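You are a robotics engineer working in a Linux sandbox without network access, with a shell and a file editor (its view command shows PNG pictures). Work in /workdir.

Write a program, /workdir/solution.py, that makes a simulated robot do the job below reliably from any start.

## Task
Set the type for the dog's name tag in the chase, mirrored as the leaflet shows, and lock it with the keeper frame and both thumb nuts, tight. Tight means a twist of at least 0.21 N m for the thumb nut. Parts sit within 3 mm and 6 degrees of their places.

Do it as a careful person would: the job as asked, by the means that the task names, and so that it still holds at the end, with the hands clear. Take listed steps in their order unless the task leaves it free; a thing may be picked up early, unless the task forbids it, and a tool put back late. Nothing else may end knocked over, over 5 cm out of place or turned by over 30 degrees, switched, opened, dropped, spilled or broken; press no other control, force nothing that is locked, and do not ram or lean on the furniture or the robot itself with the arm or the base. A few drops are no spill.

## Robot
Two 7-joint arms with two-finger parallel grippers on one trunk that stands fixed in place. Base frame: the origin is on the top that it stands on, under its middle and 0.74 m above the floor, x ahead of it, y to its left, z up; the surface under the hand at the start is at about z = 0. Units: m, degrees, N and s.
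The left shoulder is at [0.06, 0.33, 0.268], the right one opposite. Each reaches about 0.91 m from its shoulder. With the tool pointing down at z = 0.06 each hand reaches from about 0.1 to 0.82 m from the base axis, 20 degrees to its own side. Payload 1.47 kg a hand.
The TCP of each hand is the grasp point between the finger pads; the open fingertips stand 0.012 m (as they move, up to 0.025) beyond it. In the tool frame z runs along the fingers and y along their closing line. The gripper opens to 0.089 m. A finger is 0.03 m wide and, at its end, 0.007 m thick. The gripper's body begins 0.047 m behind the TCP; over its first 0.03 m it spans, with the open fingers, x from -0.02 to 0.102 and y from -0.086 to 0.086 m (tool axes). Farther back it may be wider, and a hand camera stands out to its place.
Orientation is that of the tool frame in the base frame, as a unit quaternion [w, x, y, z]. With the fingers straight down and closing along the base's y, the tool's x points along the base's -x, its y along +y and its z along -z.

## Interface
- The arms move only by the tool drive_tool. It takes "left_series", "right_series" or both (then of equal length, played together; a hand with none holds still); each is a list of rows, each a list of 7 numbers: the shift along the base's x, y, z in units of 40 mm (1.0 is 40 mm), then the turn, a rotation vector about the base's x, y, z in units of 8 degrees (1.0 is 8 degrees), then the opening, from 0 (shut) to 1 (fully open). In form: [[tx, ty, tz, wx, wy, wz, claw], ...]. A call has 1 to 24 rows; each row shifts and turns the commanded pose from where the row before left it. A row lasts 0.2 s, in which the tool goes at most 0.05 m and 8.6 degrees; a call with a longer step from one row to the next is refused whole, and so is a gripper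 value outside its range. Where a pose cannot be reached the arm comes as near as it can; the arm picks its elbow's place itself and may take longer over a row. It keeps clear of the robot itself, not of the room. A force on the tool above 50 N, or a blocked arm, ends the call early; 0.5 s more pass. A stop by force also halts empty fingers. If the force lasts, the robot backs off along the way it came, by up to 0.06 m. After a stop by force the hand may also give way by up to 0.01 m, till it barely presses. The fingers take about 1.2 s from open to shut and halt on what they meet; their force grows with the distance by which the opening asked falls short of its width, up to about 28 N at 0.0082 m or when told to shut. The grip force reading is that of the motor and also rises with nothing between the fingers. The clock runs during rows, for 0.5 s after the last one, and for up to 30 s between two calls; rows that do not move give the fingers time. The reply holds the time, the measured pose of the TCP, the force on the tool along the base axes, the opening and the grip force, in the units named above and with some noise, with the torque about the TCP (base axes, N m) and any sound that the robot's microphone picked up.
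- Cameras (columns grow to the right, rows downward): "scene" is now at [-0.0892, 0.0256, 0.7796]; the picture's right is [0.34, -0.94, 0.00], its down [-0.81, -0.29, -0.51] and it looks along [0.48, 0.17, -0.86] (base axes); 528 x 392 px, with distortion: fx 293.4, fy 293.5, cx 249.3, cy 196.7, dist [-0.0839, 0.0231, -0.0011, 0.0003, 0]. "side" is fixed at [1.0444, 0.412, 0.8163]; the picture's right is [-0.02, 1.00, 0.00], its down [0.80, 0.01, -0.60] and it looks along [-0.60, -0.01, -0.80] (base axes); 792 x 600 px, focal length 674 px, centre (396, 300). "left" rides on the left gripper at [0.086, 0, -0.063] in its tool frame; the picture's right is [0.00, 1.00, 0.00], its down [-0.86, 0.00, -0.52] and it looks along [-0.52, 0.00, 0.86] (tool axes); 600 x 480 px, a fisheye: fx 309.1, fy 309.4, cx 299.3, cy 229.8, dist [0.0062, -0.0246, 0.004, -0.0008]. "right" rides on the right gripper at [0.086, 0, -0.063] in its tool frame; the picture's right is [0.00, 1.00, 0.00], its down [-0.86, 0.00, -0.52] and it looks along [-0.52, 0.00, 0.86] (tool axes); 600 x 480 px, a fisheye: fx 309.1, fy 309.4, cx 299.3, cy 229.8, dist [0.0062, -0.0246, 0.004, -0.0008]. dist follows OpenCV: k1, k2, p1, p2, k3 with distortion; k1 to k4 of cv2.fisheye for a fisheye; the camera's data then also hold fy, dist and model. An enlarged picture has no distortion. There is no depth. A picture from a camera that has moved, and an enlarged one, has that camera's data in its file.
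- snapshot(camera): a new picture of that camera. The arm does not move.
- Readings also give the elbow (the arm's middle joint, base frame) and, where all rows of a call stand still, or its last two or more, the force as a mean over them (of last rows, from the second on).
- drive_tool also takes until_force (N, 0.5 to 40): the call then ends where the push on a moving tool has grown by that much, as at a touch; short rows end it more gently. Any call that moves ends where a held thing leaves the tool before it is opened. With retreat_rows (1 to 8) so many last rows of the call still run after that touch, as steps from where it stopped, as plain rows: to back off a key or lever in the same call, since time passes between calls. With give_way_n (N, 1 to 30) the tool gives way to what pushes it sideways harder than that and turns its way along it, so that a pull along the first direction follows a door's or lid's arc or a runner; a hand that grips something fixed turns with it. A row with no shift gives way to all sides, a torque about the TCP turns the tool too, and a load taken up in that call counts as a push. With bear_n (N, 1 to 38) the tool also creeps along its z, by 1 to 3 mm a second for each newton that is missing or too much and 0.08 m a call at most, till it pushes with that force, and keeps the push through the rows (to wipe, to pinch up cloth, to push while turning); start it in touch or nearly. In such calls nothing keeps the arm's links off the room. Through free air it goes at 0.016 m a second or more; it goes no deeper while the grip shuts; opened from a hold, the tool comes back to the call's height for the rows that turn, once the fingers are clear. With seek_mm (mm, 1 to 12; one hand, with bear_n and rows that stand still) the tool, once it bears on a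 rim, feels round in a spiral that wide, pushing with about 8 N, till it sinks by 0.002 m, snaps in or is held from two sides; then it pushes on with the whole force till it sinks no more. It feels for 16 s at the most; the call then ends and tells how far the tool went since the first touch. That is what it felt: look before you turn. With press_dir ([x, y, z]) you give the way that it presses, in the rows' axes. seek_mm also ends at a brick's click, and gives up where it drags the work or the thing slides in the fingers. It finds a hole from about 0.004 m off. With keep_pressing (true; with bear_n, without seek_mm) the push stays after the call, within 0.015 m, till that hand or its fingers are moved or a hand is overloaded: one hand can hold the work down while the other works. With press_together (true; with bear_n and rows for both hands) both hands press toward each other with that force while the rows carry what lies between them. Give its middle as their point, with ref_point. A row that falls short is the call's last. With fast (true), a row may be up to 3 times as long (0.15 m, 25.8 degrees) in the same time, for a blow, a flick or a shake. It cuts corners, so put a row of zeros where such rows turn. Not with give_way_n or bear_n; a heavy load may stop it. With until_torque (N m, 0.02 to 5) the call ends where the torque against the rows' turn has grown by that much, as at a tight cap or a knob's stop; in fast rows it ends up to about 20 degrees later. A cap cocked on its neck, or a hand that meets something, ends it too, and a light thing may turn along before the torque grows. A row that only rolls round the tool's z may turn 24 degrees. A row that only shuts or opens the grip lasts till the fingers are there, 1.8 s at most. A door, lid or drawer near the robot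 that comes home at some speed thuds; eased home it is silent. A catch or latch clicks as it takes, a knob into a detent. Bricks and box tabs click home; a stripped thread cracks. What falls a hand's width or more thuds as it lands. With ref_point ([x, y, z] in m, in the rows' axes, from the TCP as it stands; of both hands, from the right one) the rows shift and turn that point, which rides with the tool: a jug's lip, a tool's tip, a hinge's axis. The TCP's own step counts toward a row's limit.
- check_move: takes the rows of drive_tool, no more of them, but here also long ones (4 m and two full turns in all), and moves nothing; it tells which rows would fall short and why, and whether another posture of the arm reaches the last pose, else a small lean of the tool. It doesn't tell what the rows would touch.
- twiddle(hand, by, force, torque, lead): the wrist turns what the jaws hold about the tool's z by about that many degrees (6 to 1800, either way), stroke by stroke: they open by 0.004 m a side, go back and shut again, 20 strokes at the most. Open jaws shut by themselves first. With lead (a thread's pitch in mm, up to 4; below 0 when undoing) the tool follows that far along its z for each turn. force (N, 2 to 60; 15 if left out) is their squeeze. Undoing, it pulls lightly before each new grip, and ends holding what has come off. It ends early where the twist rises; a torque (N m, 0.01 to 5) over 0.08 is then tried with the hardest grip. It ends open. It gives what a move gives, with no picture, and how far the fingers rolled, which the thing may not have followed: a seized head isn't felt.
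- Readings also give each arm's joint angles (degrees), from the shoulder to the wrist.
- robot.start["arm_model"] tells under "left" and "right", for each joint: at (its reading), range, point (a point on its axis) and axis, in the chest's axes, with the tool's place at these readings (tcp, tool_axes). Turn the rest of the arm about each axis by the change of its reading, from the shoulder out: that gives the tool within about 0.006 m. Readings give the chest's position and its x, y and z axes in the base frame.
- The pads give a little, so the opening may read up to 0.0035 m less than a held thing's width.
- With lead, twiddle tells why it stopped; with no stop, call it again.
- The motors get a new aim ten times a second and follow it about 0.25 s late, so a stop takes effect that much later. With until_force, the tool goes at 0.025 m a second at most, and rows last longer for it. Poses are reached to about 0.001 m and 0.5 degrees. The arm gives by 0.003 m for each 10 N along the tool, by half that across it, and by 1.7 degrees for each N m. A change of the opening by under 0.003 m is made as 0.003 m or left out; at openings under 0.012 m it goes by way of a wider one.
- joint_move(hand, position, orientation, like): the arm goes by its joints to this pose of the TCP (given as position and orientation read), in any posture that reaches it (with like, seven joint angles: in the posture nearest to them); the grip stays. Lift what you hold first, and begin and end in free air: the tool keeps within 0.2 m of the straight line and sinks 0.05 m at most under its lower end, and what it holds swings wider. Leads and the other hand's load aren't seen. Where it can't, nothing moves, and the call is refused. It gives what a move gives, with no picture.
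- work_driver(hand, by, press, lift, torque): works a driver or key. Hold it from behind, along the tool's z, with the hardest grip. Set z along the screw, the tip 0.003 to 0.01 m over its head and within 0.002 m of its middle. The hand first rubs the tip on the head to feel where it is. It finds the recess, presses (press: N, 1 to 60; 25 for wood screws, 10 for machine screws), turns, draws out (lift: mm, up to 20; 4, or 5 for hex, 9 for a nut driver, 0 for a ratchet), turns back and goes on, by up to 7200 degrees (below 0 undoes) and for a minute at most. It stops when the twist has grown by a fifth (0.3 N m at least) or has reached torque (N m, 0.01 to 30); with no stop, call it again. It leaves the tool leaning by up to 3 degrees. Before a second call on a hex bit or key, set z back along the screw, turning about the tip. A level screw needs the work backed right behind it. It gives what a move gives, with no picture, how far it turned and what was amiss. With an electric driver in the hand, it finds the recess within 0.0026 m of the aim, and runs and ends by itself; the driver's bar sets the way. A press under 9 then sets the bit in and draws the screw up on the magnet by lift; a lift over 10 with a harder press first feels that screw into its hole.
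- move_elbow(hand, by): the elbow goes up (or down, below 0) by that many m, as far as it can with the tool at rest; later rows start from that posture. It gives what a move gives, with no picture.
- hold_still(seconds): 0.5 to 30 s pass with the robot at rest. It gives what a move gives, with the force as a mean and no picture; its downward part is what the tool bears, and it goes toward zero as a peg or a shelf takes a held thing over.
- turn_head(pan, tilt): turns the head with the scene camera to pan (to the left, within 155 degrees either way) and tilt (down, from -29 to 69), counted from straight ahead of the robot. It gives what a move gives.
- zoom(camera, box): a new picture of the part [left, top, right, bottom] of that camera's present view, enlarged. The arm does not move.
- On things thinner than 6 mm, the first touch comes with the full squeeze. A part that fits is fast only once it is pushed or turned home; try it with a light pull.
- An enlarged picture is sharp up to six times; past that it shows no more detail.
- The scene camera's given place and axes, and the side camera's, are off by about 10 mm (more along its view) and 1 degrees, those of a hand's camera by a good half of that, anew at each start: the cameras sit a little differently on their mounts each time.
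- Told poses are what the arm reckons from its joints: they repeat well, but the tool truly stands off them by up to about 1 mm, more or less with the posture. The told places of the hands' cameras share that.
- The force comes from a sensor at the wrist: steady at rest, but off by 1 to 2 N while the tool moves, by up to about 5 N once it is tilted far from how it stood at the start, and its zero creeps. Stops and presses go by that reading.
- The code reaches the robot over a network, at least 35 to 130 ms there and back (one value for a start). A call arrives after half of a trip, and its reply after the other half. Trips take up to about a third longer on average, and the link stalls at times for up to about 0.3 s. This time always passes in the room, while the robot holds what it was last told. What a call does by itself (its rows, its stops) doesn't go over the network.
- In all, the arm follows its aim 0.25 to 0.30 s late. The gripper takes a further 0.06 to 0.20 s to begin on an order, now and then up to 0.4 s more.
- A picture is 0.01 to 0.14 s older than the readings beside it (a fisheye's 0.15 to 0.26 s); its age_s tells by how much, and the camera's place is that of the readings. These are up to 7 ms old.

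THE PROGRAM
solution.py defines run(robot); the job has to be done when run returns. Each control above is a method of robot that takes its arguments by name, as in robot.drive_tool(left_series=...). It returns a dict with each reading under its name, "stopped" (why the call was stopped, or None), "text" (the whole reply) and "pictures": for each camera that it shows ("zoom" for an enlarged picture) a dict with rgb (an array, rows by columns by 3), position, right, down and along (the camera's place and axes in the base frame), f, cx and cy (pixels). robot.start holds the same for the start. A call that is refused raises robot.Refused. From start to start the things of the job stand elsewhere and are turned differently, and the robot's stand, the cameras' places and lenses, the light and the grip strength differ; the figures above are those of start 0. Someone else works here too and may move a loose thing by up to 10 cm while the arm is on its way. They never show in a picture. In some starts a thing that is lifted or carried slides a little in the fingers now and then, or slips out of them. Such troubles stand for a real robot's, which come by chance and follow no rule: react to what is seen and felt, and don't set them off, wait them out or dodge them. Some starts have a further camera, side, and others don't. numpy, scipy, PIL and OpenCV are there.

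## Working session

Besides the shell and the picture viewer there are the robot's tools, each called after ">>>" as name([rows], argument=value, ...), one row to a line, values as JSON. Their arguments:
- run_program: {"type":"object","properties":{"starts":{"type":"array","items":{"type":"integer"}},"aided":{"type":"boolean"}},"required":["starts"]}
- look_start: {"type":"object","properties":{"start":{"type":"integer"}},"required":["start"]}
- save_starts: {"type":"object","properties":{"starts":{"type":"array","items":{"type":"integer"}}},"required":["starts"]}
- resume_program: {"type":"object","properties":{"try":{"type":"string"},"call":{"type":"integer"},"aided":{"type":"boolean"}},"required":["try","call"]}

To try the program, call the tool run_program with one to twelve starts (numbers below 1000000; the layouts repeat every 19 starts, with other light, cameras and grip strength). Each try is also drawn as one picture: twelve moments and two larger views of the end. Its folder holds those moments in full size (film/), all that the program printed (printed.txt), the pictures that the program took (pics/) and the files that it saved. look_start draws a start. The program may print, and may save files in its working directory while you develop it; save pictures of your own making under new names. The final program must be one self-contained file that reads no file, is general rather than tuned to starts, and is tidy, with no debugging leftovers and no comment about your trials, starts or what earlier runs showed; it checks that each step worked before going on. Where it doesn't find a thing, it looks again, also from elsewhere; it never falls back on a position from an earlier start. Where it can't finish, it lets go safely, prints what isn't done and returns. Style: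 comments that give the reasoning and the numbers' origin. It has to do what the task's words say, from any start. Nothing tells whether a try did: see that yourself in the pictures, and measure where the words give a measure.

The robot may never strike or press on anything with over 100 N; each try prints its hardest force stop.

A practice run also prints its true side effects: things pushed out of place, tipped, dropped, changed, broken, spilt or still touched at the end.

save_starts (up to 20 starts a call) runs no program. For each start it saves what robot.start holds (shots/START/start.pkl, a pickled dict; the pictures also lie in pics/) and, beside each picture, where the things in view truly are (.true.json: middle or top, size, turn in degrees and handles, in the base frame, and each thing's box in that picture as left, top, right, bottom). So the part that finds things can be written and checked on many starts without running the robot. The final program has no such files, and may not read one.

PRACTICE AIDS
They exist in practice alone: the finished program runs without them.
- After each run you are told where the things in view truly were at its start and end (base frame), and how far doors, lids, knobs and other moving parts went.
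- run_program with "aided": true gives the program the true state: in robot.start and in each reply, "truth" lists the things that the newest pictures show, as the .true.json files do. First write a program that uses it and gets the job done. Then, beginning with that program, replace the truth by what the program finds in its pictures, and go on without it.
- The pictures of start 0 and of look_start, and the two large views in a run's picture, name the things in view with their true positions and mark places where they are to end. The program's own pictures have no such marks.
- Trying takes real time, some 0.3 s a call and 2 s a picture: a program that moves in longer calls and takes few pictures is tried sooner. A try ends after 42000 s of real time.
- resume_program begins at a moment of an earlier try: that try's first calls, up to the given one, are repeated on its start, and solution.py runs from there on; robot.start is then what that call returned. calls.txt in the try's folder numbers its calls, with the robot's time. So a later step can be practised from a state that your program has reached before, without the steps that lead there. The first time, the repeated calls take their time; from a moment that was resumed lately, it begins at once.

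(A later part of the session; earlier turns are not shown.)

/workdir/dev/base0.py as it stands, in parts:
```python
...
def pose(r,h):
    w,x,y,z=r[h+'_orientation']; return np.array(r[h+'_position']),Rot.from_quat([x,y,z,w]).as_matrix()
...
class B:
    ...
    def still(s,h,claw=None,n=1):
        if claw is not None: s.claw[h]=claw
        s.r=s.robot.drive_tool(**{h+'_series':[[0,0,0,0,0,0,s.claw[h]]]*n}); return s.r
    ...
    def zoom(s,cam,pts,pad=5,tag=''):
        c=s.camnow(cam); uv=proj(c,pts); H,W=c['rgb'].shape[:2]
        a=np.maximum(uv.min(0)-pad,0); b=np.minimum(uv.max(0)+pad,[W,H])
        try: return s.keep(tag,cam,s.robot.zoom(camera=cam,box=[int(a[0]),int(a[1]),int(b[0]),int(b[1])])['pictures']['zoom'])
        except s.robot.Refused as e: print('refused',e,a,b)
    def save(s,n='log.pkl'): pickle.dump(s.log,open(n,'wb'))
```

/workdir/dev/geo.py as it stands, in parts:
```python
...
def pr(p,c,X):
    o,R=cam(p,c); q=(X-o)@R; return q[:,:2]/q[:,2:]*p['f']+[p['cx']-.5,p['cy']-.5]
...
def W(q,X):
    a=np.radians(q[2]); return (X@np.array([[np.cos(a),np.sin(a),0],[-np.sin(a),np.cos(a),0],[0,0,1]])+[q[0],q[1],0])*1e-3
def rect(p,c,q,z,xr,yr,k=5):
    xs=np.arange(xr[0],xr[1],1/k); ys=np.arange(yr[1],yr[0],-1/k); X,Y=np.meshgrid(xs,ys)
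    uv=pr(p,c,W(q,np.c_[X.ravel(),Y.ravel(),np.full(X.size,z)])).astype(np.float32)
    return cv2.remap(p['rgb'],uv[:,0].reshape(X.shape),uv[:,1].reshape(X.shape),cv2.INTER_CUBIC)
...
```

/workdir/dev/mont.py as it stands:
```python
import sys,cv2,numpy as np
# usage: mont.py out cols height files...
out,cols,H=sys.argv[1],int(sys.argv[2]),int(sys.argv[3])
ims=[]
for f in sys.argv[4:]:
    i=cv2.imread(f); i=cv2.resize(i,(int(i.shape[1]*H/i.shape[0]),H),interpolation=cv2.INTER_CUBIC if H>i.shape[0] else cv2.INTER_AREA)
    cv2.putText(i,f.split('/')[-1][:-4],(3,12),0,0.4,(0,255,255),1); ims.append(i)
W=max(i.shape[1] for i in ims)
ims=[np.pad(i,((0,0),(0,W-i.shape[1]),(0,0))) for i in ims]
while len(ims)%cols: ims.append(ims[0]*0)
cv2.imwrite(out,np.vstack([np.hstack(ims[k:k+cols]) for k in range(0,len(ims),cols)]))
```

View /workdir/dev/v.png

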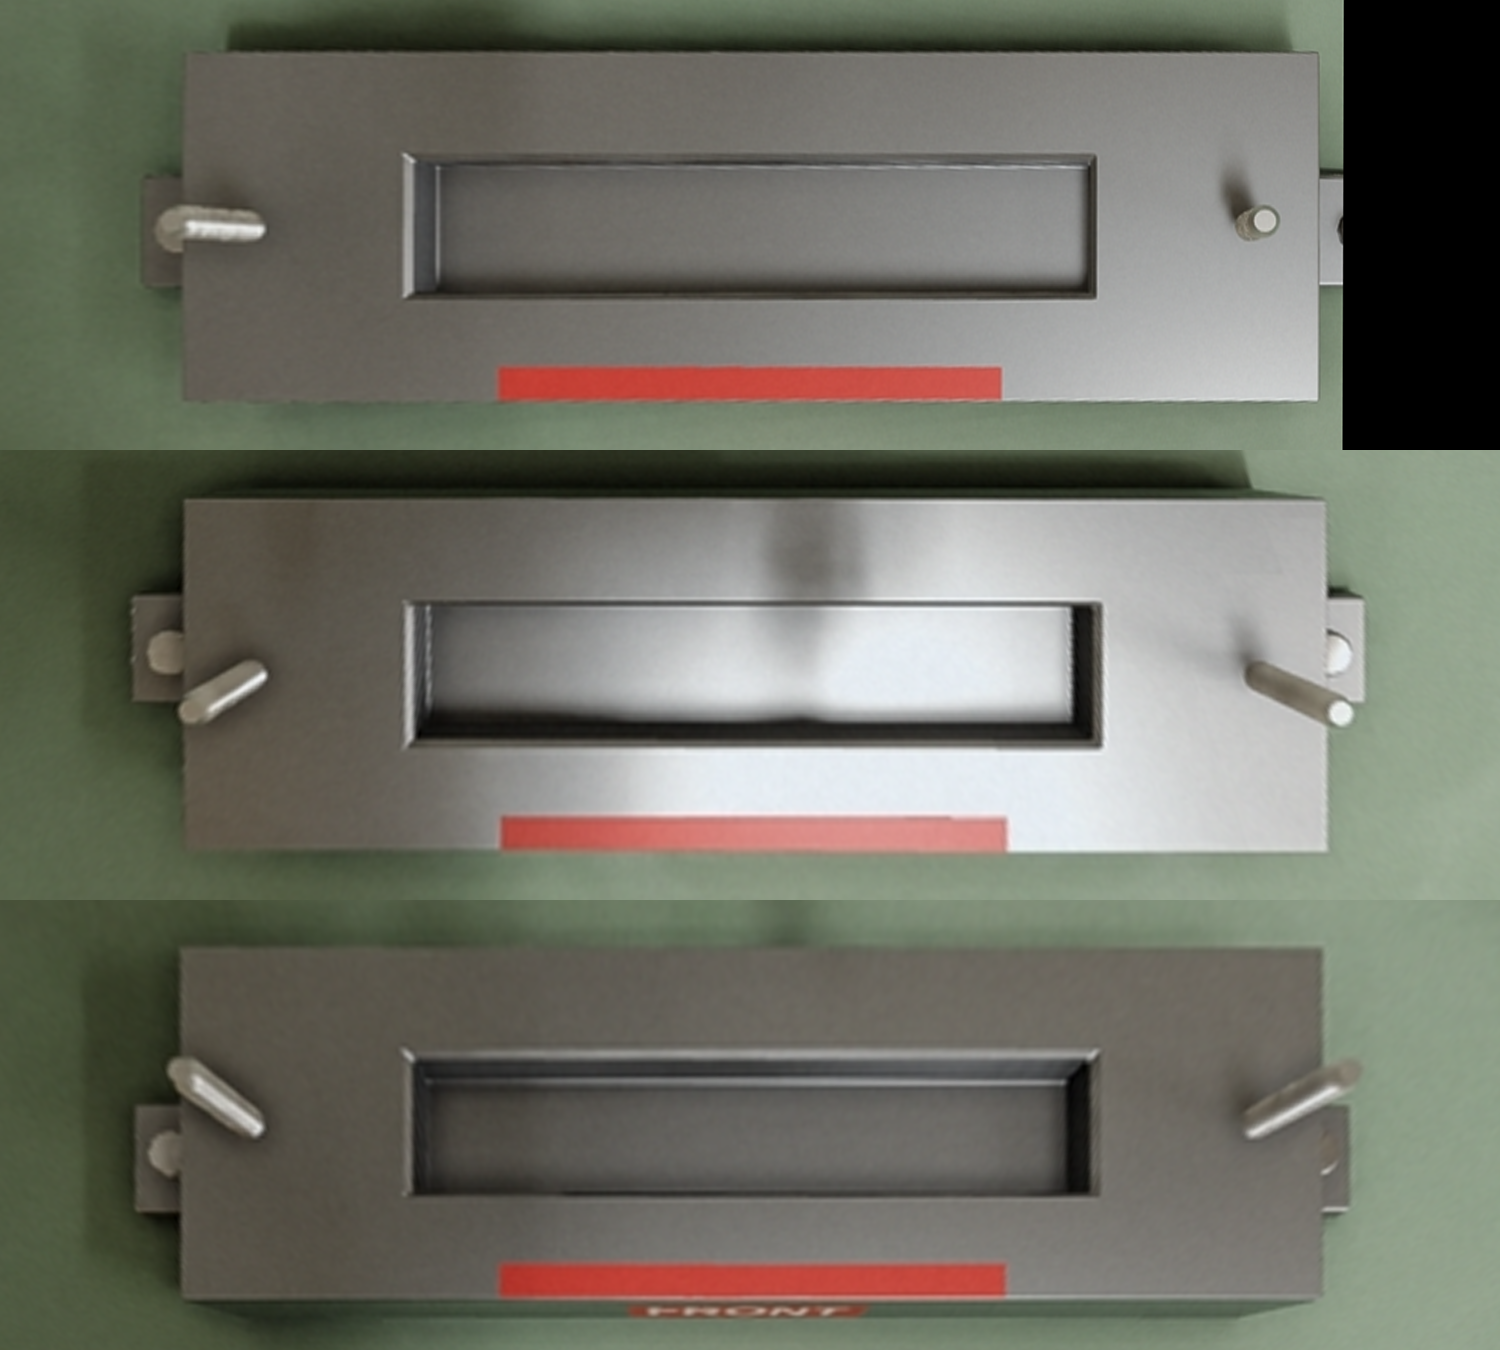

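```bash
cd /workdir; cat > dev/geo2.py <<'E'
from geo import *
from scipy.ndimage import gaussian_filter1d
np.set_printoptions(suppress=True,linewidth=150)
def segs(S,step=4):
    P=[];T=[]
    for a,b,n in S:
        a=np.array(a,float);b=np.array(b,float); t=(np.arange(n)+.5)/n*.9+.05
        P.append(a+np.outer(t,b-a));T.append(np.tile((b-a)/np.linalg.norm(b-a),(n,1)))
    return np.vstack(P),np.vstack(T)
def rectangle(a,b,z,n,m): return [((-a,-b,z),(a,-b,z),n),((a,-b,z),(a,b,z),m),((a,b,z),(-a,b,z),n),((-a,b,z),(-a,-b,z),m)]
def find(p,uv,uv2,reach):
    t=uv2-uv;t/=np.linalg.norm(t,axis=1)[:,None];n=np.c_[-t[:,1],t[:,0]]
    s=np.arange(-reach-2,reach+2.01,.25); im=p['rgb'].astype(np.float32)
    pr_=0
    for k in(-2,-1,0,1,2):
        g=(uv[:,None]+n[:,None]*s[None,:,None]+k*t[:,None]).astype(np.float32); pr_=pr_+cv2.remap(im,g[...,0],g[...,1],cv2.INTER_LINEAR)/5
    G=np.linalg.norm(gaussian_filter1d(pr_,3,axis=1,order=1),axis=2)*4; G[:,:8]=0;G[:,-8:]=0
    i=G.argmax(1);r=np.arange(len(i)); a,b,c=G[r,i-1],G[r,i],G[r,np.minimum(i+1,len(s)-1)]
    off=s[i]+.25*.5*(a-c)/np.minimum(a-2*b+c,-1e-6); ok=(b>3)&(a>0)&(c>0)&(uv>8).all(1)&(uv<592).all(1)
    return uv+n*off[:,None],n,ok
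def model(g): return segs(rectangle(g[0],g[1],20,40,16)+[((-g[2],-g[3],20),(g[2],-g[3],20),20),((-g[2],-30,20),(-g[2],-33,20),3),((g[2],-30,20),(g[2],-33,20),3)])
if __name__=='__main__':
    x=np.r_[np.load('x0.npy')[:9],113.5,35,50.3,28.3]
    for reach in(5,3,2):
        P,T=model(x[9:]); O=[find(p,pr(p,x,W(x[6:9],P)),pr(p,x,W(x[6:9],P+T)),reach) for p in V]
        def f(x):
            P=W(x[6:9],model(x[9:])[0]); return np.concatenate([(((pr(p,x,P)-o)*n).sum(1))[ok] for p,(o,n,ok) in zip(V,O)])
        s=least_squares(f,x,loss='cauchy',f_scale=.5); x=s.x; print(np.round(x,2),np.median(np.abs(s.fun)))
    np.save('x1.npy',x)
    P=model(x[9:])[0]
    for p,(o,n,ok),l in zip(V,O,L):
        s=least_squares(lambda d:(((pr(p,x,W(x[6:9]+d[:3],P+[0,0,d[3]]))-o)*n).sum(1))[ok],np.zeros(4),loss='cauchy',f_scale=.5); print(np.round(s.x,2),round(np.median(np.abs(s.fun)),2),ok.sum(),p['f'],l['r']['right_joint angles'])
    K=[l['pic'] for l in L if l['tag']=='keeper']
    cv2.imwrite('v.png',np.vstack([rect(p,x,[527,-348,-37],20,(-150,150),(-40,40)) for p in K])[...,::-1])
E
cd dev; python3 geo2.py
```

```text
[   0.45    7.65   -2.45   -0.2     0.05   -1.6   248.73 -202.94  -43.31  113.49   34.95   50.23   28.06] 0.37028034618063466
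[  -0.07    7.64   -2.21   -0.2     0.25   -1.93  248.68 -202.78  -42.93  113.31   34.9    50.13   28.02] 0.3462192278772131
[  -0.32    7.63   -2.17   -0.2     0.35   -2.1   248.66 -202.68  -42.73  113.25   34.89   50.09   28.01] 0.3380673929762098
[ 0.11 -0.4   0.09  0.48] 0.26 136 336.0 [-17.0, -76.7, 47.2, 165.0, 45.9, 87.1, 173.8]
[-0.1   0.14 -0.   -0.35] 0.25 132 362.9 [-36.7, -102.5, 56.6, 163.4, 60.8, 111.3, 175.5]
[-0.09  0.12 -0.01 -0.22] 0.25 133 362.9 [-36.7, -102.5, 56.6, 163.4, 60.8, 111.3, 175.5]
[ 0.11 -0.16  0.    0.22] 0.2 127 372.3 [-5.6, -67.6, 38.2, 165.3, 35.8, 79.3, 138.4]
[-0.31  0.02 -0.   -0.11] 0.2 135 336.9 [4.9, -61.3, 31.6, 167.6, 28.9, 71.8, 101.9]
[-0.17  0.05 -0.05 -0.34] 0.17 138 489.9 [14.3, -58.6, 18.9, 162.8, 17.1, 75.1, 64.7]
[0.03 0.22 0.01 0.34] 0.15 137 308.6 [28.8, -59.6, 12.9, 172.3, 12.0, 67.1, 30.9]
[ 0.32 -0.35  0.02  0.43] 0.13 134 259.9 [35.8, -56.4, 0.6, 176.6, 0.8, 60.1, -9.4]
[ 0.82 -0.51 -0.11  0.48] 0.25 136 174.1 [66.2, -72.5, -45.3, 180.8, -45.8, 72.0, 22.0]
[0.84 0.39 0.02 1.06] 0.07 107 245.6 [83.8, -49.0, -54.0, 168.7, -47.7, 56.1, 27.9]
[ 0.92 -0.61 -0.04  0.63] 0.17 117 396.1 [65.8, -58.0, -29.0, 168.9, -26.4, 68.1, 89.9]
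[ 1.24 -0.4   0.1   0.58] 0.24 120 209.7 [39.7, -35.6, -1.4, 171.0, -1.4, 44.6, 174.1]
```

View /workdir/dev/v.png

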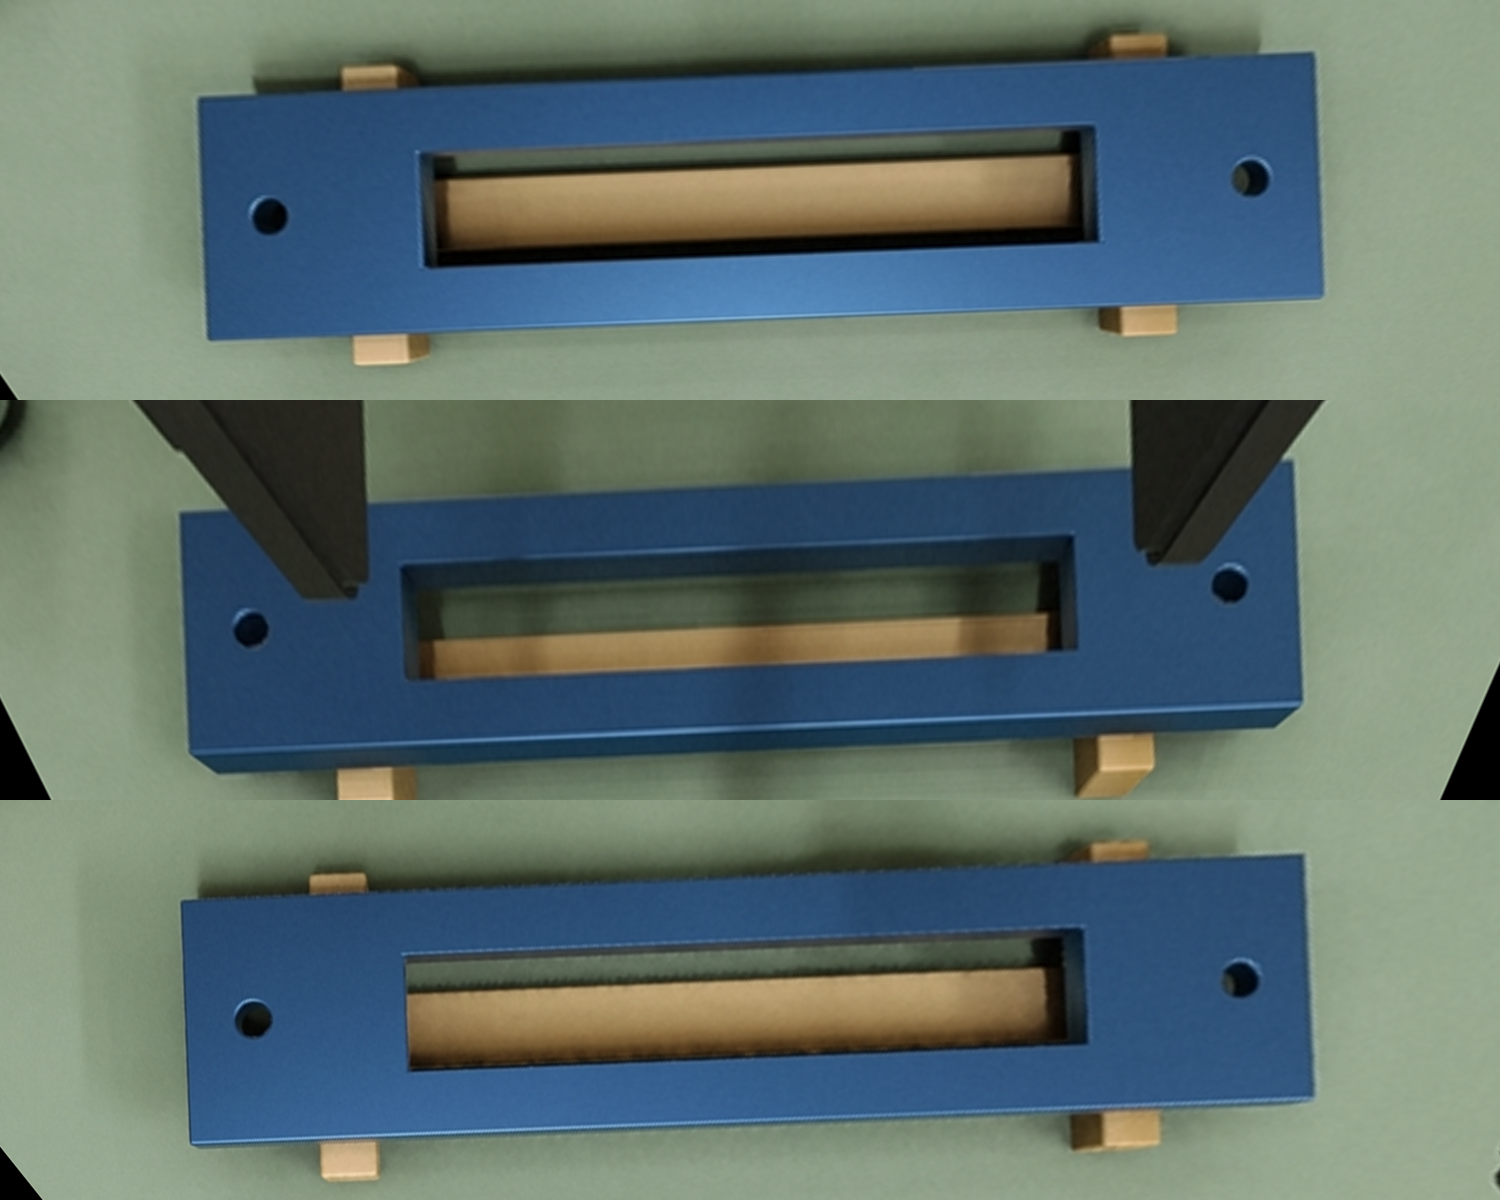

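```bash
cd /workdir
cat dev/base0.py > solution.py; cat >> solution.py <<'E'
def run(robot):
    b=B(robot)
    for c in(1,0.6,0.25):
        for h in('left','right'):
            b.still(h,c); b.still(h,n=2); w=b.r[h+'_grip_width']/2
            p,R=pose(b.r,h); tip=0.012-0.04204+np.sqrt(.055**2-(.035465-.0444+w)**2)
            for sg in([(-1,),(1,)] if c>0.5 else [(-1,1)]):
                b.zoom(h,[p+R@[i,s*(w+j),tip+k] for s in sg for i in(-0.015,0.015) for j in(0,0.007) for k in(-0.03,0)],pad=25,tag='finger')
    b.save()
    if abs(robot.start['left_position'][0]-0.4608)<1e-4:
        h='right'; p0,R0=pose(b.r,h)
        for d in([0,0.5,-0.5],[-0.3,0.5,0],[0.002,0,0],[0.002,0,0],[0,0.004,0],[0,0,-0.1]):
            r=robot.drive_tool(right_series=[d+[0,0,0,.25]]*5); p0=p0+np.array(d)*0.2; out=[]
            for k in range(5):
                p,R=pose(r,h); out.append(str(np.round((p-p0)*1e3,1))+'%.2f'%np.degrees(Rot.from_matrix(R@R0.T).magnitude()))
                r=robot.hold_still(seconds=0.5) if k<2 else robot.drive_tool(right_series=[[0]*6+[.25]]*2)
            print(d,*out)
        print(r['text'])
E
```

```text
(no output)
```

>>> run_program(starts=[1,2,6,14], aided=true)

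```text
start 1: the program ran to its end; ended at 60 s after 58 calls; force stops 0; side effects: none; picture: runs/006_start1/film.png
truly, at the start (base frame, m): paw block middle [0.343, -0.068, 0.018], turned -165.0 degrees; letter m block middle [0.046, -0.074, 0.018], turned -105.0 degrees; letter a block middle [0.193, 0.033, 0.018], turned -21.0 degrees; letter p block middle [-0.071, 0.071, 0.018], turned 97.0 degrees; letter l block middle [0.102, -0.215, 0.018], turned -108.0 degrees; letter e block middle [-0.002, 0.091, 0.018], turned -114.0 degrees; bone block middle [0.158, -0.255, 0.018], turned 29.0 degrees; keeper frame middle [0.527, -0.348, 0.016], turned -37.0 degrees; thumb nut middle [0.317, -0.126, 0.007], turned -177.0 degrees; thumb nut middle [0.427, -0.187, 0.007], turned 126.0 degrees; leaflet middle [0.532, -0.02, 0.133], turned -43.0 degrees; frame rest middle [0.527, -0.348, 0.006], turned -37.0 degrees; letter t block middle [0.099, 0.081, 0.018], turned -43.0 degrees
truly, at the end (base frame, m): paw block middle [0.343, -0.068, 0.018], turned -165.0 degrees; letter m block middle [0.046, -0.074, 0.018], turned -105.0 degrees; letter a block middle [0.193, 0.033, 0.018], turned -21.0 degrees; letter p block middle [-0.071, 0.071, 0.018], turned 97.0 degrees; letter l block middle [0.102, -0.215, 0.018], turned -108.0 degrees; letter e block middle [-0.002, 0.091, 0.018], turned -114.0 degrees; bone block middle [0.158, -0.255, 0.018], turned 29.0 degrees; keeper frame middle [0.527, -0.348, 0.016], turned -37.0 degrees; thumb nut middle [0.317, -0.126, 0.007], turned -177.0 degrees; thumb nut middle [0.427, -0.187, 0.007], turned 126.0 degrees; leaflet middle [0.532, -0.02, 0.133], turned -43.0 degrees; frame rest middle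 [0.527, -0.348, 0.006], turned -37.0 degrees; letter t block middle [0.099, 0.081, 0.018], turned -43.0 degrees
[0, 0.5, -0.5] [-0.2  0.3  0.3]0.16 [-0.1  0.3  0. ]0.00 [-0.1  0.3  0. ]0.00 [-0.1  0.3  0. ]0.00 [-0.1  0.3  0. ]0.00
[-0.3, 0.5, 0] [-0.7  0.5 -0.4]0.23 [0.1 0.  0. ]0.11 [0. 0. 0.]0.11 [0. 0. 0.]0.11 [0. 0. 0.]0.11
[0.002, 0, 0] [-0.4  0.   0. ]0.11 [-0.4  0.   0. ]0.11 [-0.4  0.   0. ]0.11 [-0.4  0.   0. ]0.11 [-0.4  0.   0. ]0.11
[0.002, 0, 0] [-0.2  0.  -0.1]0.11 [-0.2  0.  -0.1]0.11 [-0.2  0.  -0.1]0.11 [-0.2  0.  -0.1]0.11 [-0.2  0.  -0.1]0.11
[0, 0.004, 0] [ 0.2  0.2 -0.4]0.11 [ 0.2  0.2 -0.4]0.11 [ 0.2  0.2 -0.4]0.11 [ 0.2  0.2 -0.4]0.11 [ 0.2  0.2 -0.4]0.11
[0, 0, -0.1] [-0.1  0.   0.2]0.16 [-0.2  0.   0.1]0.11 [-0.1  0.   0.1]0.11 [-0.2  0.   0.1]0.11 [-0.2  0.   0.1]0.11
time_s: 59.6
left_position: [0.4608, -0.047, 0.2311]
left_orientation: [0.0, -0.001, 1.0, 0.0]
left_ft_force: [0.0, -0.3, 0.0]
left_mean force: [-0.01, -0.28, -0.05]
left_torque: [0.04, 0.0, 0.0]
left_grip_width: 0.0221
left_grip_force: 0.0
left_joint angles: [33.1, 15.6, 11.6, 97.0, -3.4, 67.7, -134.4]
left_elbow: [0.162, 0.251, 0.536]
right_position: [0.3469, -0.2861, 0.2091]
right_orientation: [-0.001, -0.002, 1.0, 0.0]
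right_ft_force: [-0.1, -0.1, 0.0]
right_mean force: [-0.1, -0.2, 0.03]
right_torque: [0.02, -0.01, -0.01]
right_grip_width: 0.0221
right_grip_force: 0.1
right_joint angles: [-39.8, -47.7, 41.0, 149.6, 30.4, 72.8, 160.4]
right_elbow: [-0.0641, -0.1819, 0.4951]
right joints allow a turn about the tool's z of: [60.0, -360.0]
chest position: [0.0001, -0.0001, 0.268]
chest axes: [[1.0, 0.0, 0.0], [0.0, 1.0, 0.0], [0.0, 0.0, 1.0]]
head pan, tilt: [-12.1, 67.3]

start 2: the program ran to its end; ended at 14 s after 22 calls; force stops 0; side effects: none; picture: runs/006_start2/film.png
truly, at the start (base frame, m): paw block middle [0.608, 0.45, 0.018], turned 44.0 degrees; letter m block middle [0.469, 0.378, 0.018], turned 20.0 degrees; letter a block middle [0.522, 0.549, 0.018], turned 103.0 degrees; letter p block middle [0.365, 0.155, 0.018], turned 59.0 degrees; letter l block middle [0.603, 0.275, 0.018], turned -110.0 degrees; letter e block middle [0.268, 0.402, 0.018], turned -133.0 degrees; bone block middle [0.292, 0.079, 0.018], turned 5.0 degrees; keeper frame middle [0.15, -0.037, 0.016], turned -126.0 degrees; thumb nut middle [0.422, 0.198, 0.007], turned 115.0 degrees; thumb nut middle [0.167, 0.29, 0.007], turned 58.0 degrees; leaflet middle [0.589, -0.005, 0.133], turned -124.0 degrees; letter t block middle [0.646, 0.396, 0.018], turned -133.0 degrees; frame rest middle [0.15, -0.037, 0.006], turned -126.0 degrees
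truly, at the end (base frame, m): paw block middle [0.608, 0.45, 0.018], turned 44.0 degrees; letter m block middle [0.469, 0.378, 0.018], turned 20.0 degrees; letter a block middle [0.522, 0.549, 0.018], turned 103.0 degrees; letter p block middle [0.365, 0.155, 0.018], turned 59.0 degrees; letter l block middle [0.603, 0.275, 0.018], turned -110.0 degrees; letter e block middle [0.268, 0.402, 0.018], turned -133.0 degrees; bone block middle [0.292, 0.079, 0.018], turned 5.0 degrees; keeper frame middle [0.15, -0.037, 0.016], turned -126.0 degrees; thumb nut middle [0.422, 0.198, 0.007], turned 115.0 degrees; thumb nut middle [0.167, 0.29, 0.007], turned 58.0 degrees; leaflet middle [0.589, -0.005, 0.133], turned -124.0 degrees; letter t block middle [0.646, 0.396, 0.018], turned -133.0 degrees; frame rest middle [0.15, -0.037, 0.006], turned -126.0 degrees

start 6: the program ran to its end; ended at 14 s after 22 calls; force stops 0; side effects: none; picture: runs/006_start6/film.png
truly, at the start (base frame, m): paw block middle [0.226, 0.144, 0.018], turned -105.0 degrees; letter m block middle [0.153, -0.134, 0.018], turned -171.0 degrees; letter a block middle [0.358, -0.114, 0.018], turned -57.0 degrees; letter p block middle [-0.033, 0.112, 0.018], turned 100.0 degrees; letter l block middle [0.246, 0.025, 0.018], turned -64.0 degrees; letter e block middle [0.167, 0.001, 0.018], turned 145.0 degrees; bone block middle [0.118, 0.195, 0.018], turned 55.0 degrees; keeper frame middle [0.634, -0.378, 0.016], turned -62.0 degrees; thumb nut middle [0.448, -0.321, 0.007], turned -131.0 degrees; thumb nut middle [0.422, -0.193, 0.007], turned 179.0 degrees; leaflet middle [0.595, -0.009, 0.133], turned -33.0 degrees; frame rest middle [0.634, -0.378, 0.006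], turned -62.0 degrees; letter t block middle [0.17, 0.081, 0.018], turned -43.0 degrees; leather name tag middle [0.249, 0.235, 0.002], turned -39.0 degrees
truly, at the end (base frame, m): paw block middle [0.226, 0.144, 0.018], turned -105.0 degrees; letter m block middle [0.153, -0.134, 0.018], turned -171.0 degrees; letter a block middle [0.358, -0.114, 0.018], turned -57.0 degrees; letter p block middle [-0.033, 0.112, 0.018], turned 100.0 degrees; letter l block middle [0.246, 0.025, 0.018], turned -64.0 degrees; letter e block middle [0.167, 0.001, 0.018], turned 145.0 degrees; bone block middle [0.118, 0.195, 0.018], turned 55.0 degrees; keeper frame middle [0.634, -0.378, 0.016], turned -62.0 degrees; thumb nut middle [0.448, -0.321, 0.007], turned -131.0 degrees; thumb nut middle [0.422, -0.193, 0.007], turned 179.0 degrees; leaflet middle [0.595, -0.009, 0.133], turned -33.0 degrees; frame rest middle [0.634, -0.378, 0.006], turned -62.0 degrees; letter t block middle [0.17, 0.081, 0.018], turned -43.0 degrees; leather name tag middle [0.249, 0.235, 0.002], turned -39.0 degrees

start 14: the program ran to its end; ended at 15 s after 22 calls; force stops 0; side effects: none; picture: runs/006_start14/film.png
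truly, at the start (base frame, m): paw block middle [0.629, 0.009, 0.018], turned 146.0 degrees; letter m block middle [0.287, -0.213, 0.018], turned -44.0 degrees; letter a block middle [0.341, -0.154, 0.018], turned 176.0 degrees; letter p block middle [0.459, 0.01, 0.018], turned -25.0 degrees; letter l block middle [0.522, -0.119, 0.018], turned -11.0 degrees; letter e block middle [0.413, -0.081, 0.018], turned -167.0 degrees; bone block middle [0.494, 0.133, 0.018], turned 3.0 degrees; keeper frame middle [0.82, 0.032, 0.016], turned 6.0 degrees; thumb nut middle [0.545, 0.021, 0.007], turned -156.0 degrees; thumb nut middle [0.892, -0.189, 0.007], turned 109.0 degrees; leather name tag middle [0.26, 0.192, 0.002], turned 6.0 degrees; letter t block middle [0.313, 0.027, 0.018], turned 2.0 degrees; leaflet middle [0.756, 0.246, 0.133], turned -8.0 degrees
truly, at the end (base frame, m): paw block middle [0.629, 0.009, 0.018], turned 146.0 degrees; letter m block middle [0.287, -0.213, 0.018], turned -44.0 degrees; letter a block middle [0.341, -0.154, 0.018], turned 176.0 degrees; letter p block middle [0.459, 0.01, 0.018], turned -25.0 degrees; letter l block middle [0.522, -0.119, 0.018], turned -11.0 degrees; letter e block middle [0.413, -0.081, 0.018], turned -167.0 degrees; bone block middle [0.494, 0.133, 0.018], turned 3.0 degrees; keeper frame middle [0.82, 0.032, 0.016], turned 6.0 degrees; thumb nut middle [0.545, 0.021, 0.007], turned -156.0 degrees; thumb nut middle [0.892, -0.189, 0.007], turned 109.0 degrees; leather name tag middle [0.26, 0.192, 0.002], turned 6.0 degrees; letter t block middle [0.313, 0.027, 0.018], turned 2.0 degrees; leaflet middle [0.756, 0.246, 0.133], turned -8.0 degrees
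```

```bash
cd /workdir; ls runs; R=$(ls -d runs/*start2 | tail -1); P=$R/pics; python3 dev/mont.py dev/v.png 3 500 $(ls $P/*zoom.png | sed -n '1p;2p;5p;8p;9p;10p')
```

```text
002_start1
003_start1
005_start1
006_start1
006_start14
006_start2
006_start6
```

View /workdir/dev/v.png

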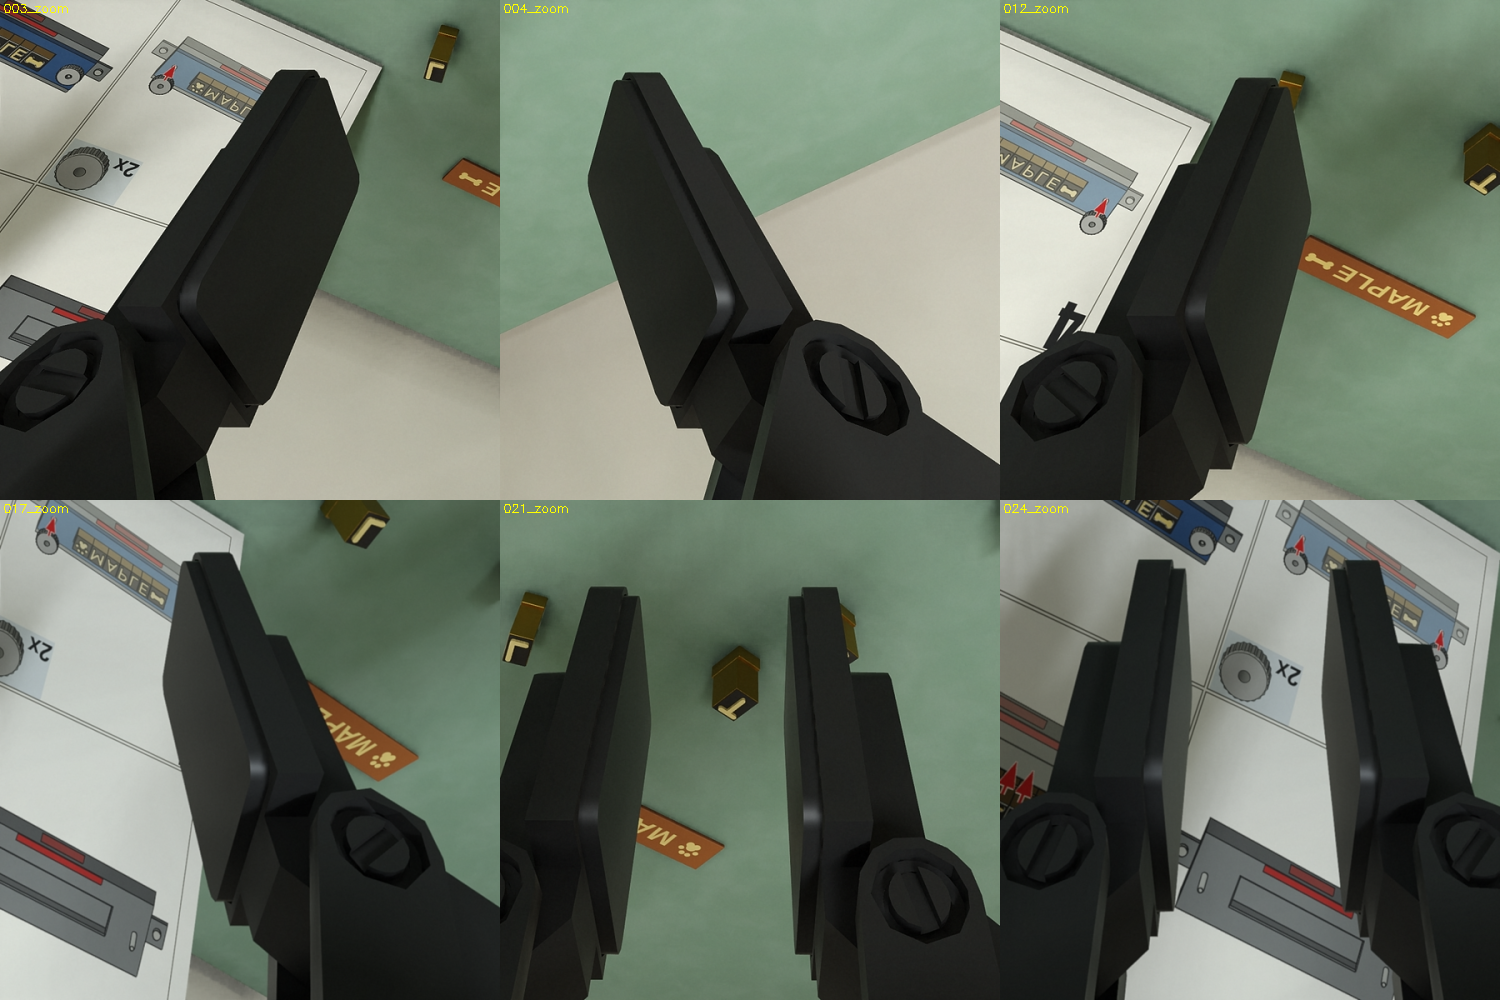

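```bash
cd /workdir/dev
cat > fing.py <<'E'
from geo2 import *
import glob
def tipz(w): return 12-42.04+np.sqrt(55**2-(35.465-44.4+w/2)**2)
def fmodel(g,w,s):
    za,xb,yc,xc,xd,zd,y0,kz=g
    P,T=segs([((-10,0,za),(10,0,za),14),((xb,0,-34),(xb,0,-6),20),((xc,yc,-11),(xc,yc,-5),8),((xd,2.8,zd),(xd,5.2,zd),8)])
    N=np.array([[0,-1,0]]*34+[[0,1,0]]*8+[[.7,0,.7]]*8,float)
    P=(P+[0,w/2+y0,12+kz*(tipz(w)-12)])*[1,s,1]
    return P,T*[1,s,1],N*[1,s,1]
C0=np.array([86,0,-63.]); a=np.radians(31.2); R0=np.array([[0,1,0],[-np.cos(a),0,-np.sin(a)],[-np.sin(a),0,np.cos(a)]]).T
def prt(p,c,X):
    R=Rot.from_rotvec(np.radians(c[3:6])).as_matrix()@R0; q=(X-C0-c[:3])@R; return q[:,:2]/q[:,2:]*p['f']+[p['cx']-.5,p['cy']-.5]
def load(files):
    D=[]
    for f in files:
        L=pickle.load(open(f,'rb'))
        for h in('left','right'):
            l=[x for x in L if x['cam']==h and x['tag']=='finger']
            if not l: continue
            p,R=pose(l[0]['r'],h); print(np.round(R.T@(l[0]['pic']['position']-p)*1e3,2),np.round(R.T@l[0]['pic']['along'],4))
            D.append([(x['pic'],x['r'][h+'_grip_width']*1e3,s) for x,ss in zip(l,[(-1,),(1,),(-1,),(1,),(-1,1)]) for s in ss])
    return D
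def coarse(d,g):
    O=[]
    for p,w,s in d:
        P,T,N=fmodel(g,w,s); im=p['rgb'].max(2).astype(np.float32); m=cv2.GaussianBlur((im<np.percentile(im,12)+25).astype(np.float32),(0,0),3)
        a,b=prt(p,np.zeros(6),P-N*.9),prt(p,np.zeros(6),P+N*.9); r=np.arange(-170,171,3); du,dv=[k.ravel() for k in np.meshgrid(r,r)]
        S=lambda q:cv2.remap(m,(q[None,:,0]+du[:,None]).astype(np.float32),(q[None,:,1]+dv[:,None]).astype(np.float32),cv2.INTER_LINEAR,borderMode=cv2.BORDER_REPLICATE)
        sc=(S(a)-S(b)).mean(1); k=sc.argmax(); O.append((P,prt(p,np.zeros(6),P)+[du[k],dv[k]]))
    return least_squares(lambda c:np.concatenate([(prt(p,c,P)-o).ravel() for (p,w,s),(P,o) in zip(d,O)]+[c[3:]*100]),np.zeros(6)).x
if __name__=='__main__':
    D=load(sorted(glob.glob('/workdir/runs/006*/log.pkl')))
    g=np.array([-.5,-14.5,6,15.5,14.6,-.9,0,1]); c=np.array([coarse(d,g) for d in D]); print(np.round(c,1)); g0=g.copy()
    for reach in(12,6,3,2):
        O=[[find(p,prt(p,ci,fmodel(g,w,s)[0]),prt(p,ci,fmodel(g,w,s)[0]+fmodel(g,w,s)[1]),reach) for p,w,s in d] for d,ci in zip(D,c)]
        def f(x):
            g=x[:8];c=x[8:].reshape(-1,6)
            return np.concatenate([((prt(p,ci,fmodel(g,w,s)[0])-o)*n).sum(1)[ok] for d,ci,Oi in zip(D,c,O) for (p,w,s),(o,n,ok) in zip(d,Oi)]+[(g-g0)[:2]*10])
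        s=least_squares(f,np.r_[g,c.ravel()],loss='soft_l1',f_scale=.5); g=s.x[:8];c=s.x[8:].reshape(-1,6); print(np.round(g,3),np.median(np.abs(s.fun)),np.percentile(np.abs(s.fun),90),len(s.fun))
    print(np.round(c,2),np.round(c.mean(0),2))
    for d,ci,Oi in zip(D,c,O):
        print([np.round(least_squares(lambda cc:np.concatenate([((prt(p,cc,fmodel(g,w,s)[0])-o)*n).sum(1)[ok] for (p,w,s),(o,n,ok) in list(zip(d,Oi))[k:k+2]]),ci,loss='soft_l1',f_scale=.5).x-ci,2).tolist() for k in(0,2)])
    pickle.dump((g,c),open('fing.pkl','wb'))
E
python3 fing.py
```

```text
[ 86.    -0.53 -63.3 ] [-0.517  -0.0007  0.856 ]
[ 87.62   0.15 -61.32] [-0.5172 -0.0007  0.8559]
[ 86.6   0.8 -63.2] [-0.516   0.0005  0.8566]
[ 86.2  -0.1 -62.3] [-0.516   0.0006  0.8566]
[ 85.2  -0.2 -63.1] [-0.5155 -0.0018  0.8568]
[ 86.08   0.   -62.17] [-0.5163  0.      0.8563]
[ 86.9   0.3 -63. ] [-0.5179  0.0019  0.8554]
[ 86.     0.07 -62.2 ] [-0.5173  0.0011  0.8558]
[[-5.   1.5 11.1 -0.3 -0.4  0.2]
 [-6.2  0.2 -3.5  0.  -0.1  0. ]
 [-5.2  3.9  5.1 -1.2 -0.1  1. ]
 [-2.8 -3.3  5.2  0.4 -0.1 -0.4]
 [ 0.7  4.6  0.4  0.1  0.  -0.1]
 [-0.8 -1.3 -1.4  0.  -0.  -0. ]
 [-5.8  1.9  6.1 -1.2 -0.3  1. ]
 [-4.2 -3.   9.7 -1.3 -0.3  1.1]]
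[ -0.515 -14.497   6.93   15.912  16.017  -1.659  -0.062   0.98 ] 0.2520493471492843 1.135425391151737 2075
[ -0.498 -14.498   6.943  15.874  15.683  -1.348  -0.073   0.983] 0.21755604578151788 0.5892273809785248 2257
[ -0.501 -14.501   6.933  15.877  15.654  -1.335  -0.079   0.982] 0.22748839379713395 0.5508767304144723 2343
[ -0.5   -14.5     6.933  15.879  15.667  -1.346  -0.078   0.982] 0.22450655696334787 0.542977924918247 2345
[[-5.74  1.23 12.24 -0.12  0.03  0.08]
 [-4.01  0.79 -5.1   0.36 -0.3   0.21]
 [-2.1   3.52  0.74 -0.36 -0.22  0.56]
 [-1.07 -4.03  5.   -0.55 -0.67 -0.3 ]
 [ 1.99  4.9   1.18  0.15 -0.5  -0.04]
 [ 1.25 -1.36 -2.5   0.11 -0.4  -0.13]
 [-1.16  3.11  5.82  0.04 -1.19  0.45]
 [-4.34 -4.82  8.71 -0.46 -0.01  0.45]] [-1.9   0.42  3.26 -0.1  -0.4   0.16]
[[-0.12, -0.04, -0.25, -0.02, 0.18, -0.01], [-0.42, -0.14, -0.35, -0.04, 0.33, -0.05]]
[[-0.0, 0.15, -0.07, 0.04, 0.02, 0.05], [-0.44, 0.18, -0.25, 0.04, 0.23, 0.07]]
[[-0.12, -0.08, -0.11, -0.04, 0.11, -0.02], [0.01, 0.0, -0.03, 0.0, -0.0, 0.01]]
[[-0.15, -0.07, -0.21, -0.01, 0.16, -0.03], [-0.3, 0.04, -0.38, 0.01, 0.25, 0.01]]
[[-0.11, -0.03, -0.42, -0.02, 0.19, -0.01], [-0.78, -0.06, -0.62, -0.01, 0.52, -0.03]]
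[[-0.14, 0.08, -0.44, 0.03, 0.21, 0.03], [-0.93, 0.11, -0.78, 0.03, 0.62, 0.03]]
[[-0.22, -0.06, -0.42, -0.02, 0.28, -0.02], [-0.85, -0.04, -0.77, -0.01, 0.62, -0.01]]
[[-0.13, 0.05, -0.31, 0.03, 0.2, 0.01], [-0.66, 0.06, -0.54, 0.01, 0.48, 0.03]]
```

```bash
cd /workdir/dev; cat > t.py <<'E'
from fing import *
for f in ['/workdir/runs/005_start1/log.pkl']+sorted(glob.glob('/workdir/runs/006*/log.pkl')):
    L=pickle.load(open(f,'rb'))
    for h in('left','right'):
        o=[]
        for l in L:
            if l['cam']!=h: continue
            p,R=pose(l['r'],h); _,Rc=cam(l['pic'],np.zeros(6)); o.append(np.r_[R.T@(l['pic']['position']-p)*1e3,Rot.from_matrix(R.T@Rc@R0.T).as_rotvec(degrees=True)])
        if o: print(f[14:26],h,len(o),np.round(np.mean(o,0),2),np.round(np.std(o,0),2),np.round(o[-1],2))
for s in range(6):
    d=pickle.load(open(f'/workdir/shots/{s}/start.pkl','rb'))
    for h in('left',):
        p,R=pose(d,h); _,Rc=cam(d['pictures'][h],np.zeros(6)); print(s,np.round(np.r_[R.T@(d['pictures'][h]['position']-p)*1e3,Rot.from_matrix(R.T@Rc@R0.T).as_rotvec(degrees=True)],2))
L=pickle.load(open('/workdir/runs/006_start1/log.pkl','rb'))
for l in L: print(l['cam'],l['r'][l['cam']+'_position'],l['r'][l['cam']+'_orientation'],l['pic']['position'],l['r']['time_s'])
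E
python3 t.py
```

```text
005_start1/l right 20 [ 87.63  -0.03 -61.59  -0.01   0.07   0.05] [0.11 0.16 0.17 0.04 0.02 0.05] [ 87.7   -0.12 -61.7   -0.04   0.07   0.08]
006_start1/l left 5 [ 86.    -0.55 -63.3    0.     0.07   0.08] [0.   0.04 0.   0.   0.   0.  ] [ 86.    -0.53 -63.3    0.     0.06   0.08]
006_start1/l right 5 [ 87.62   0.15 -61.32  -0.01   0.05   0.09] [0.   0.   0.   0.   0.   0.01] [ 87.62   0.15 -61.32  -0.02   0.05   0.08]
006_start14/ left 5 [ 86.6    0.8  -63.16  -0.08   0.14   0.07] [0.   0.   0.05 0.   0.   0.  ] [ 86.6    0.8  -63.2   -0.07   0.14   0.08]
006_start14/ right 5 [ 86.2   -0.1  -62.26  -0.08   0.14   0.07] [0.   0.   0.05 0.   0.   0.01] [ 86.2   -0.1  -62.3   -0.09   0.14   0.07]
006_start2/l left 5 [ 85.24  -0.2  -63.12   0.06   0.17   0.09] [0.05 0.   0.04 0.   0.   0.  ] [ 85.3   -0.2  -63.1    0.06   0.17   0.09]
006_start2/l right 5 [ 86.08  -0.08 -62.25   0.     0.11   0.  ] [0.   0.04 0.04 0.   0.   0.  ] [ 86.08  -0.1  -62.27   0.01   0.11   0.  ]
006_start6/l left 5 [ 86.9    0.28 -63.    -0.08   0.01  -0.07] [0.   0.04 0.   0.   0.   0.  ] [ 86.9    0.2  -63.    -0.08   0.01  -0.07]
006_start6/l right 5 [ 86.06   0.12 -62.2   -0.04   0.05  -0.01] [0.05 0.11 0.   0.   0.   0.05] [ 86.1   -0.03 -62.2   -0.04   0.04  -0.06]
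0 [ 85.53   0.2  -63.13   0.03  -0.08  -0.03]
1 [ 86.    -0.63 -63.3    0.     0.07   0.08]
2 [ 85.2   -0.2  -63.1    0.06   0.17   0.09]
3 [ 86.6   -0.73 -63.    -0.09   0.05   0.01]
4 [ 85.3   -0.3  -63.5    0.01   0.06   0.05]
5 [ 86.6   -0.43 -63.1    0.05   0.02  -0.01]
left [0.4608, -0.047, 0.2311] [0.0, -0.001, 1.0, 0.0] [ 0.3748 -0.0477  0.2944] 2.0
left [0.4608, -0.047, 0.2311] [0.0, -0.001, 1.0, 0.0] [ 0.3748 -0.0478  0.2944] 2.0
right [0.4062, -0.487, 0.3291] [-0.001, -0.002, 1.0, 0.0] [ 0.3187 -0.4872  0.3906] 4.2
right [0.4062, -0.487, 0.3291] [-0.001, -0.002, 1.0, 0.0] [ 0.3187 -0.4872  0.3906] 4.2
left [0.4608, -0.047, 0.2311] [0.0, -0.001, 1.0, 0.0] [ 0.3748 -0.0477  0.2944] 7.1
left [0.4608, -0.047, 0.2311] [0.0, -0.001, 1.0, 0.0] [ 0.3748 -0.0477  0.2944] 7.1
right [0.4063, -0.4869, 0.3291] [-0.001, -0.002, 1.0, 0.0] [ 0.3188 -0.4871  0.3906] 10.3
right [0.4063, -0.4869, 0.3291] [-0.001, -0.002, 1.0, 0.0] [ 0.3188 -0.4871  0.3906] 10.3
left [0.4608, -0.047, 0.2311] [0.0, -0.001, 1.0, 0.0] [ 0.3748 -0.0477  0.2944] 13.1
right [0.4063, -0.4869, 0.329] [-0.001, -0.002, 1.0, 0.0] [ 0.3188 -0.4871  0.3905] 15.9
```

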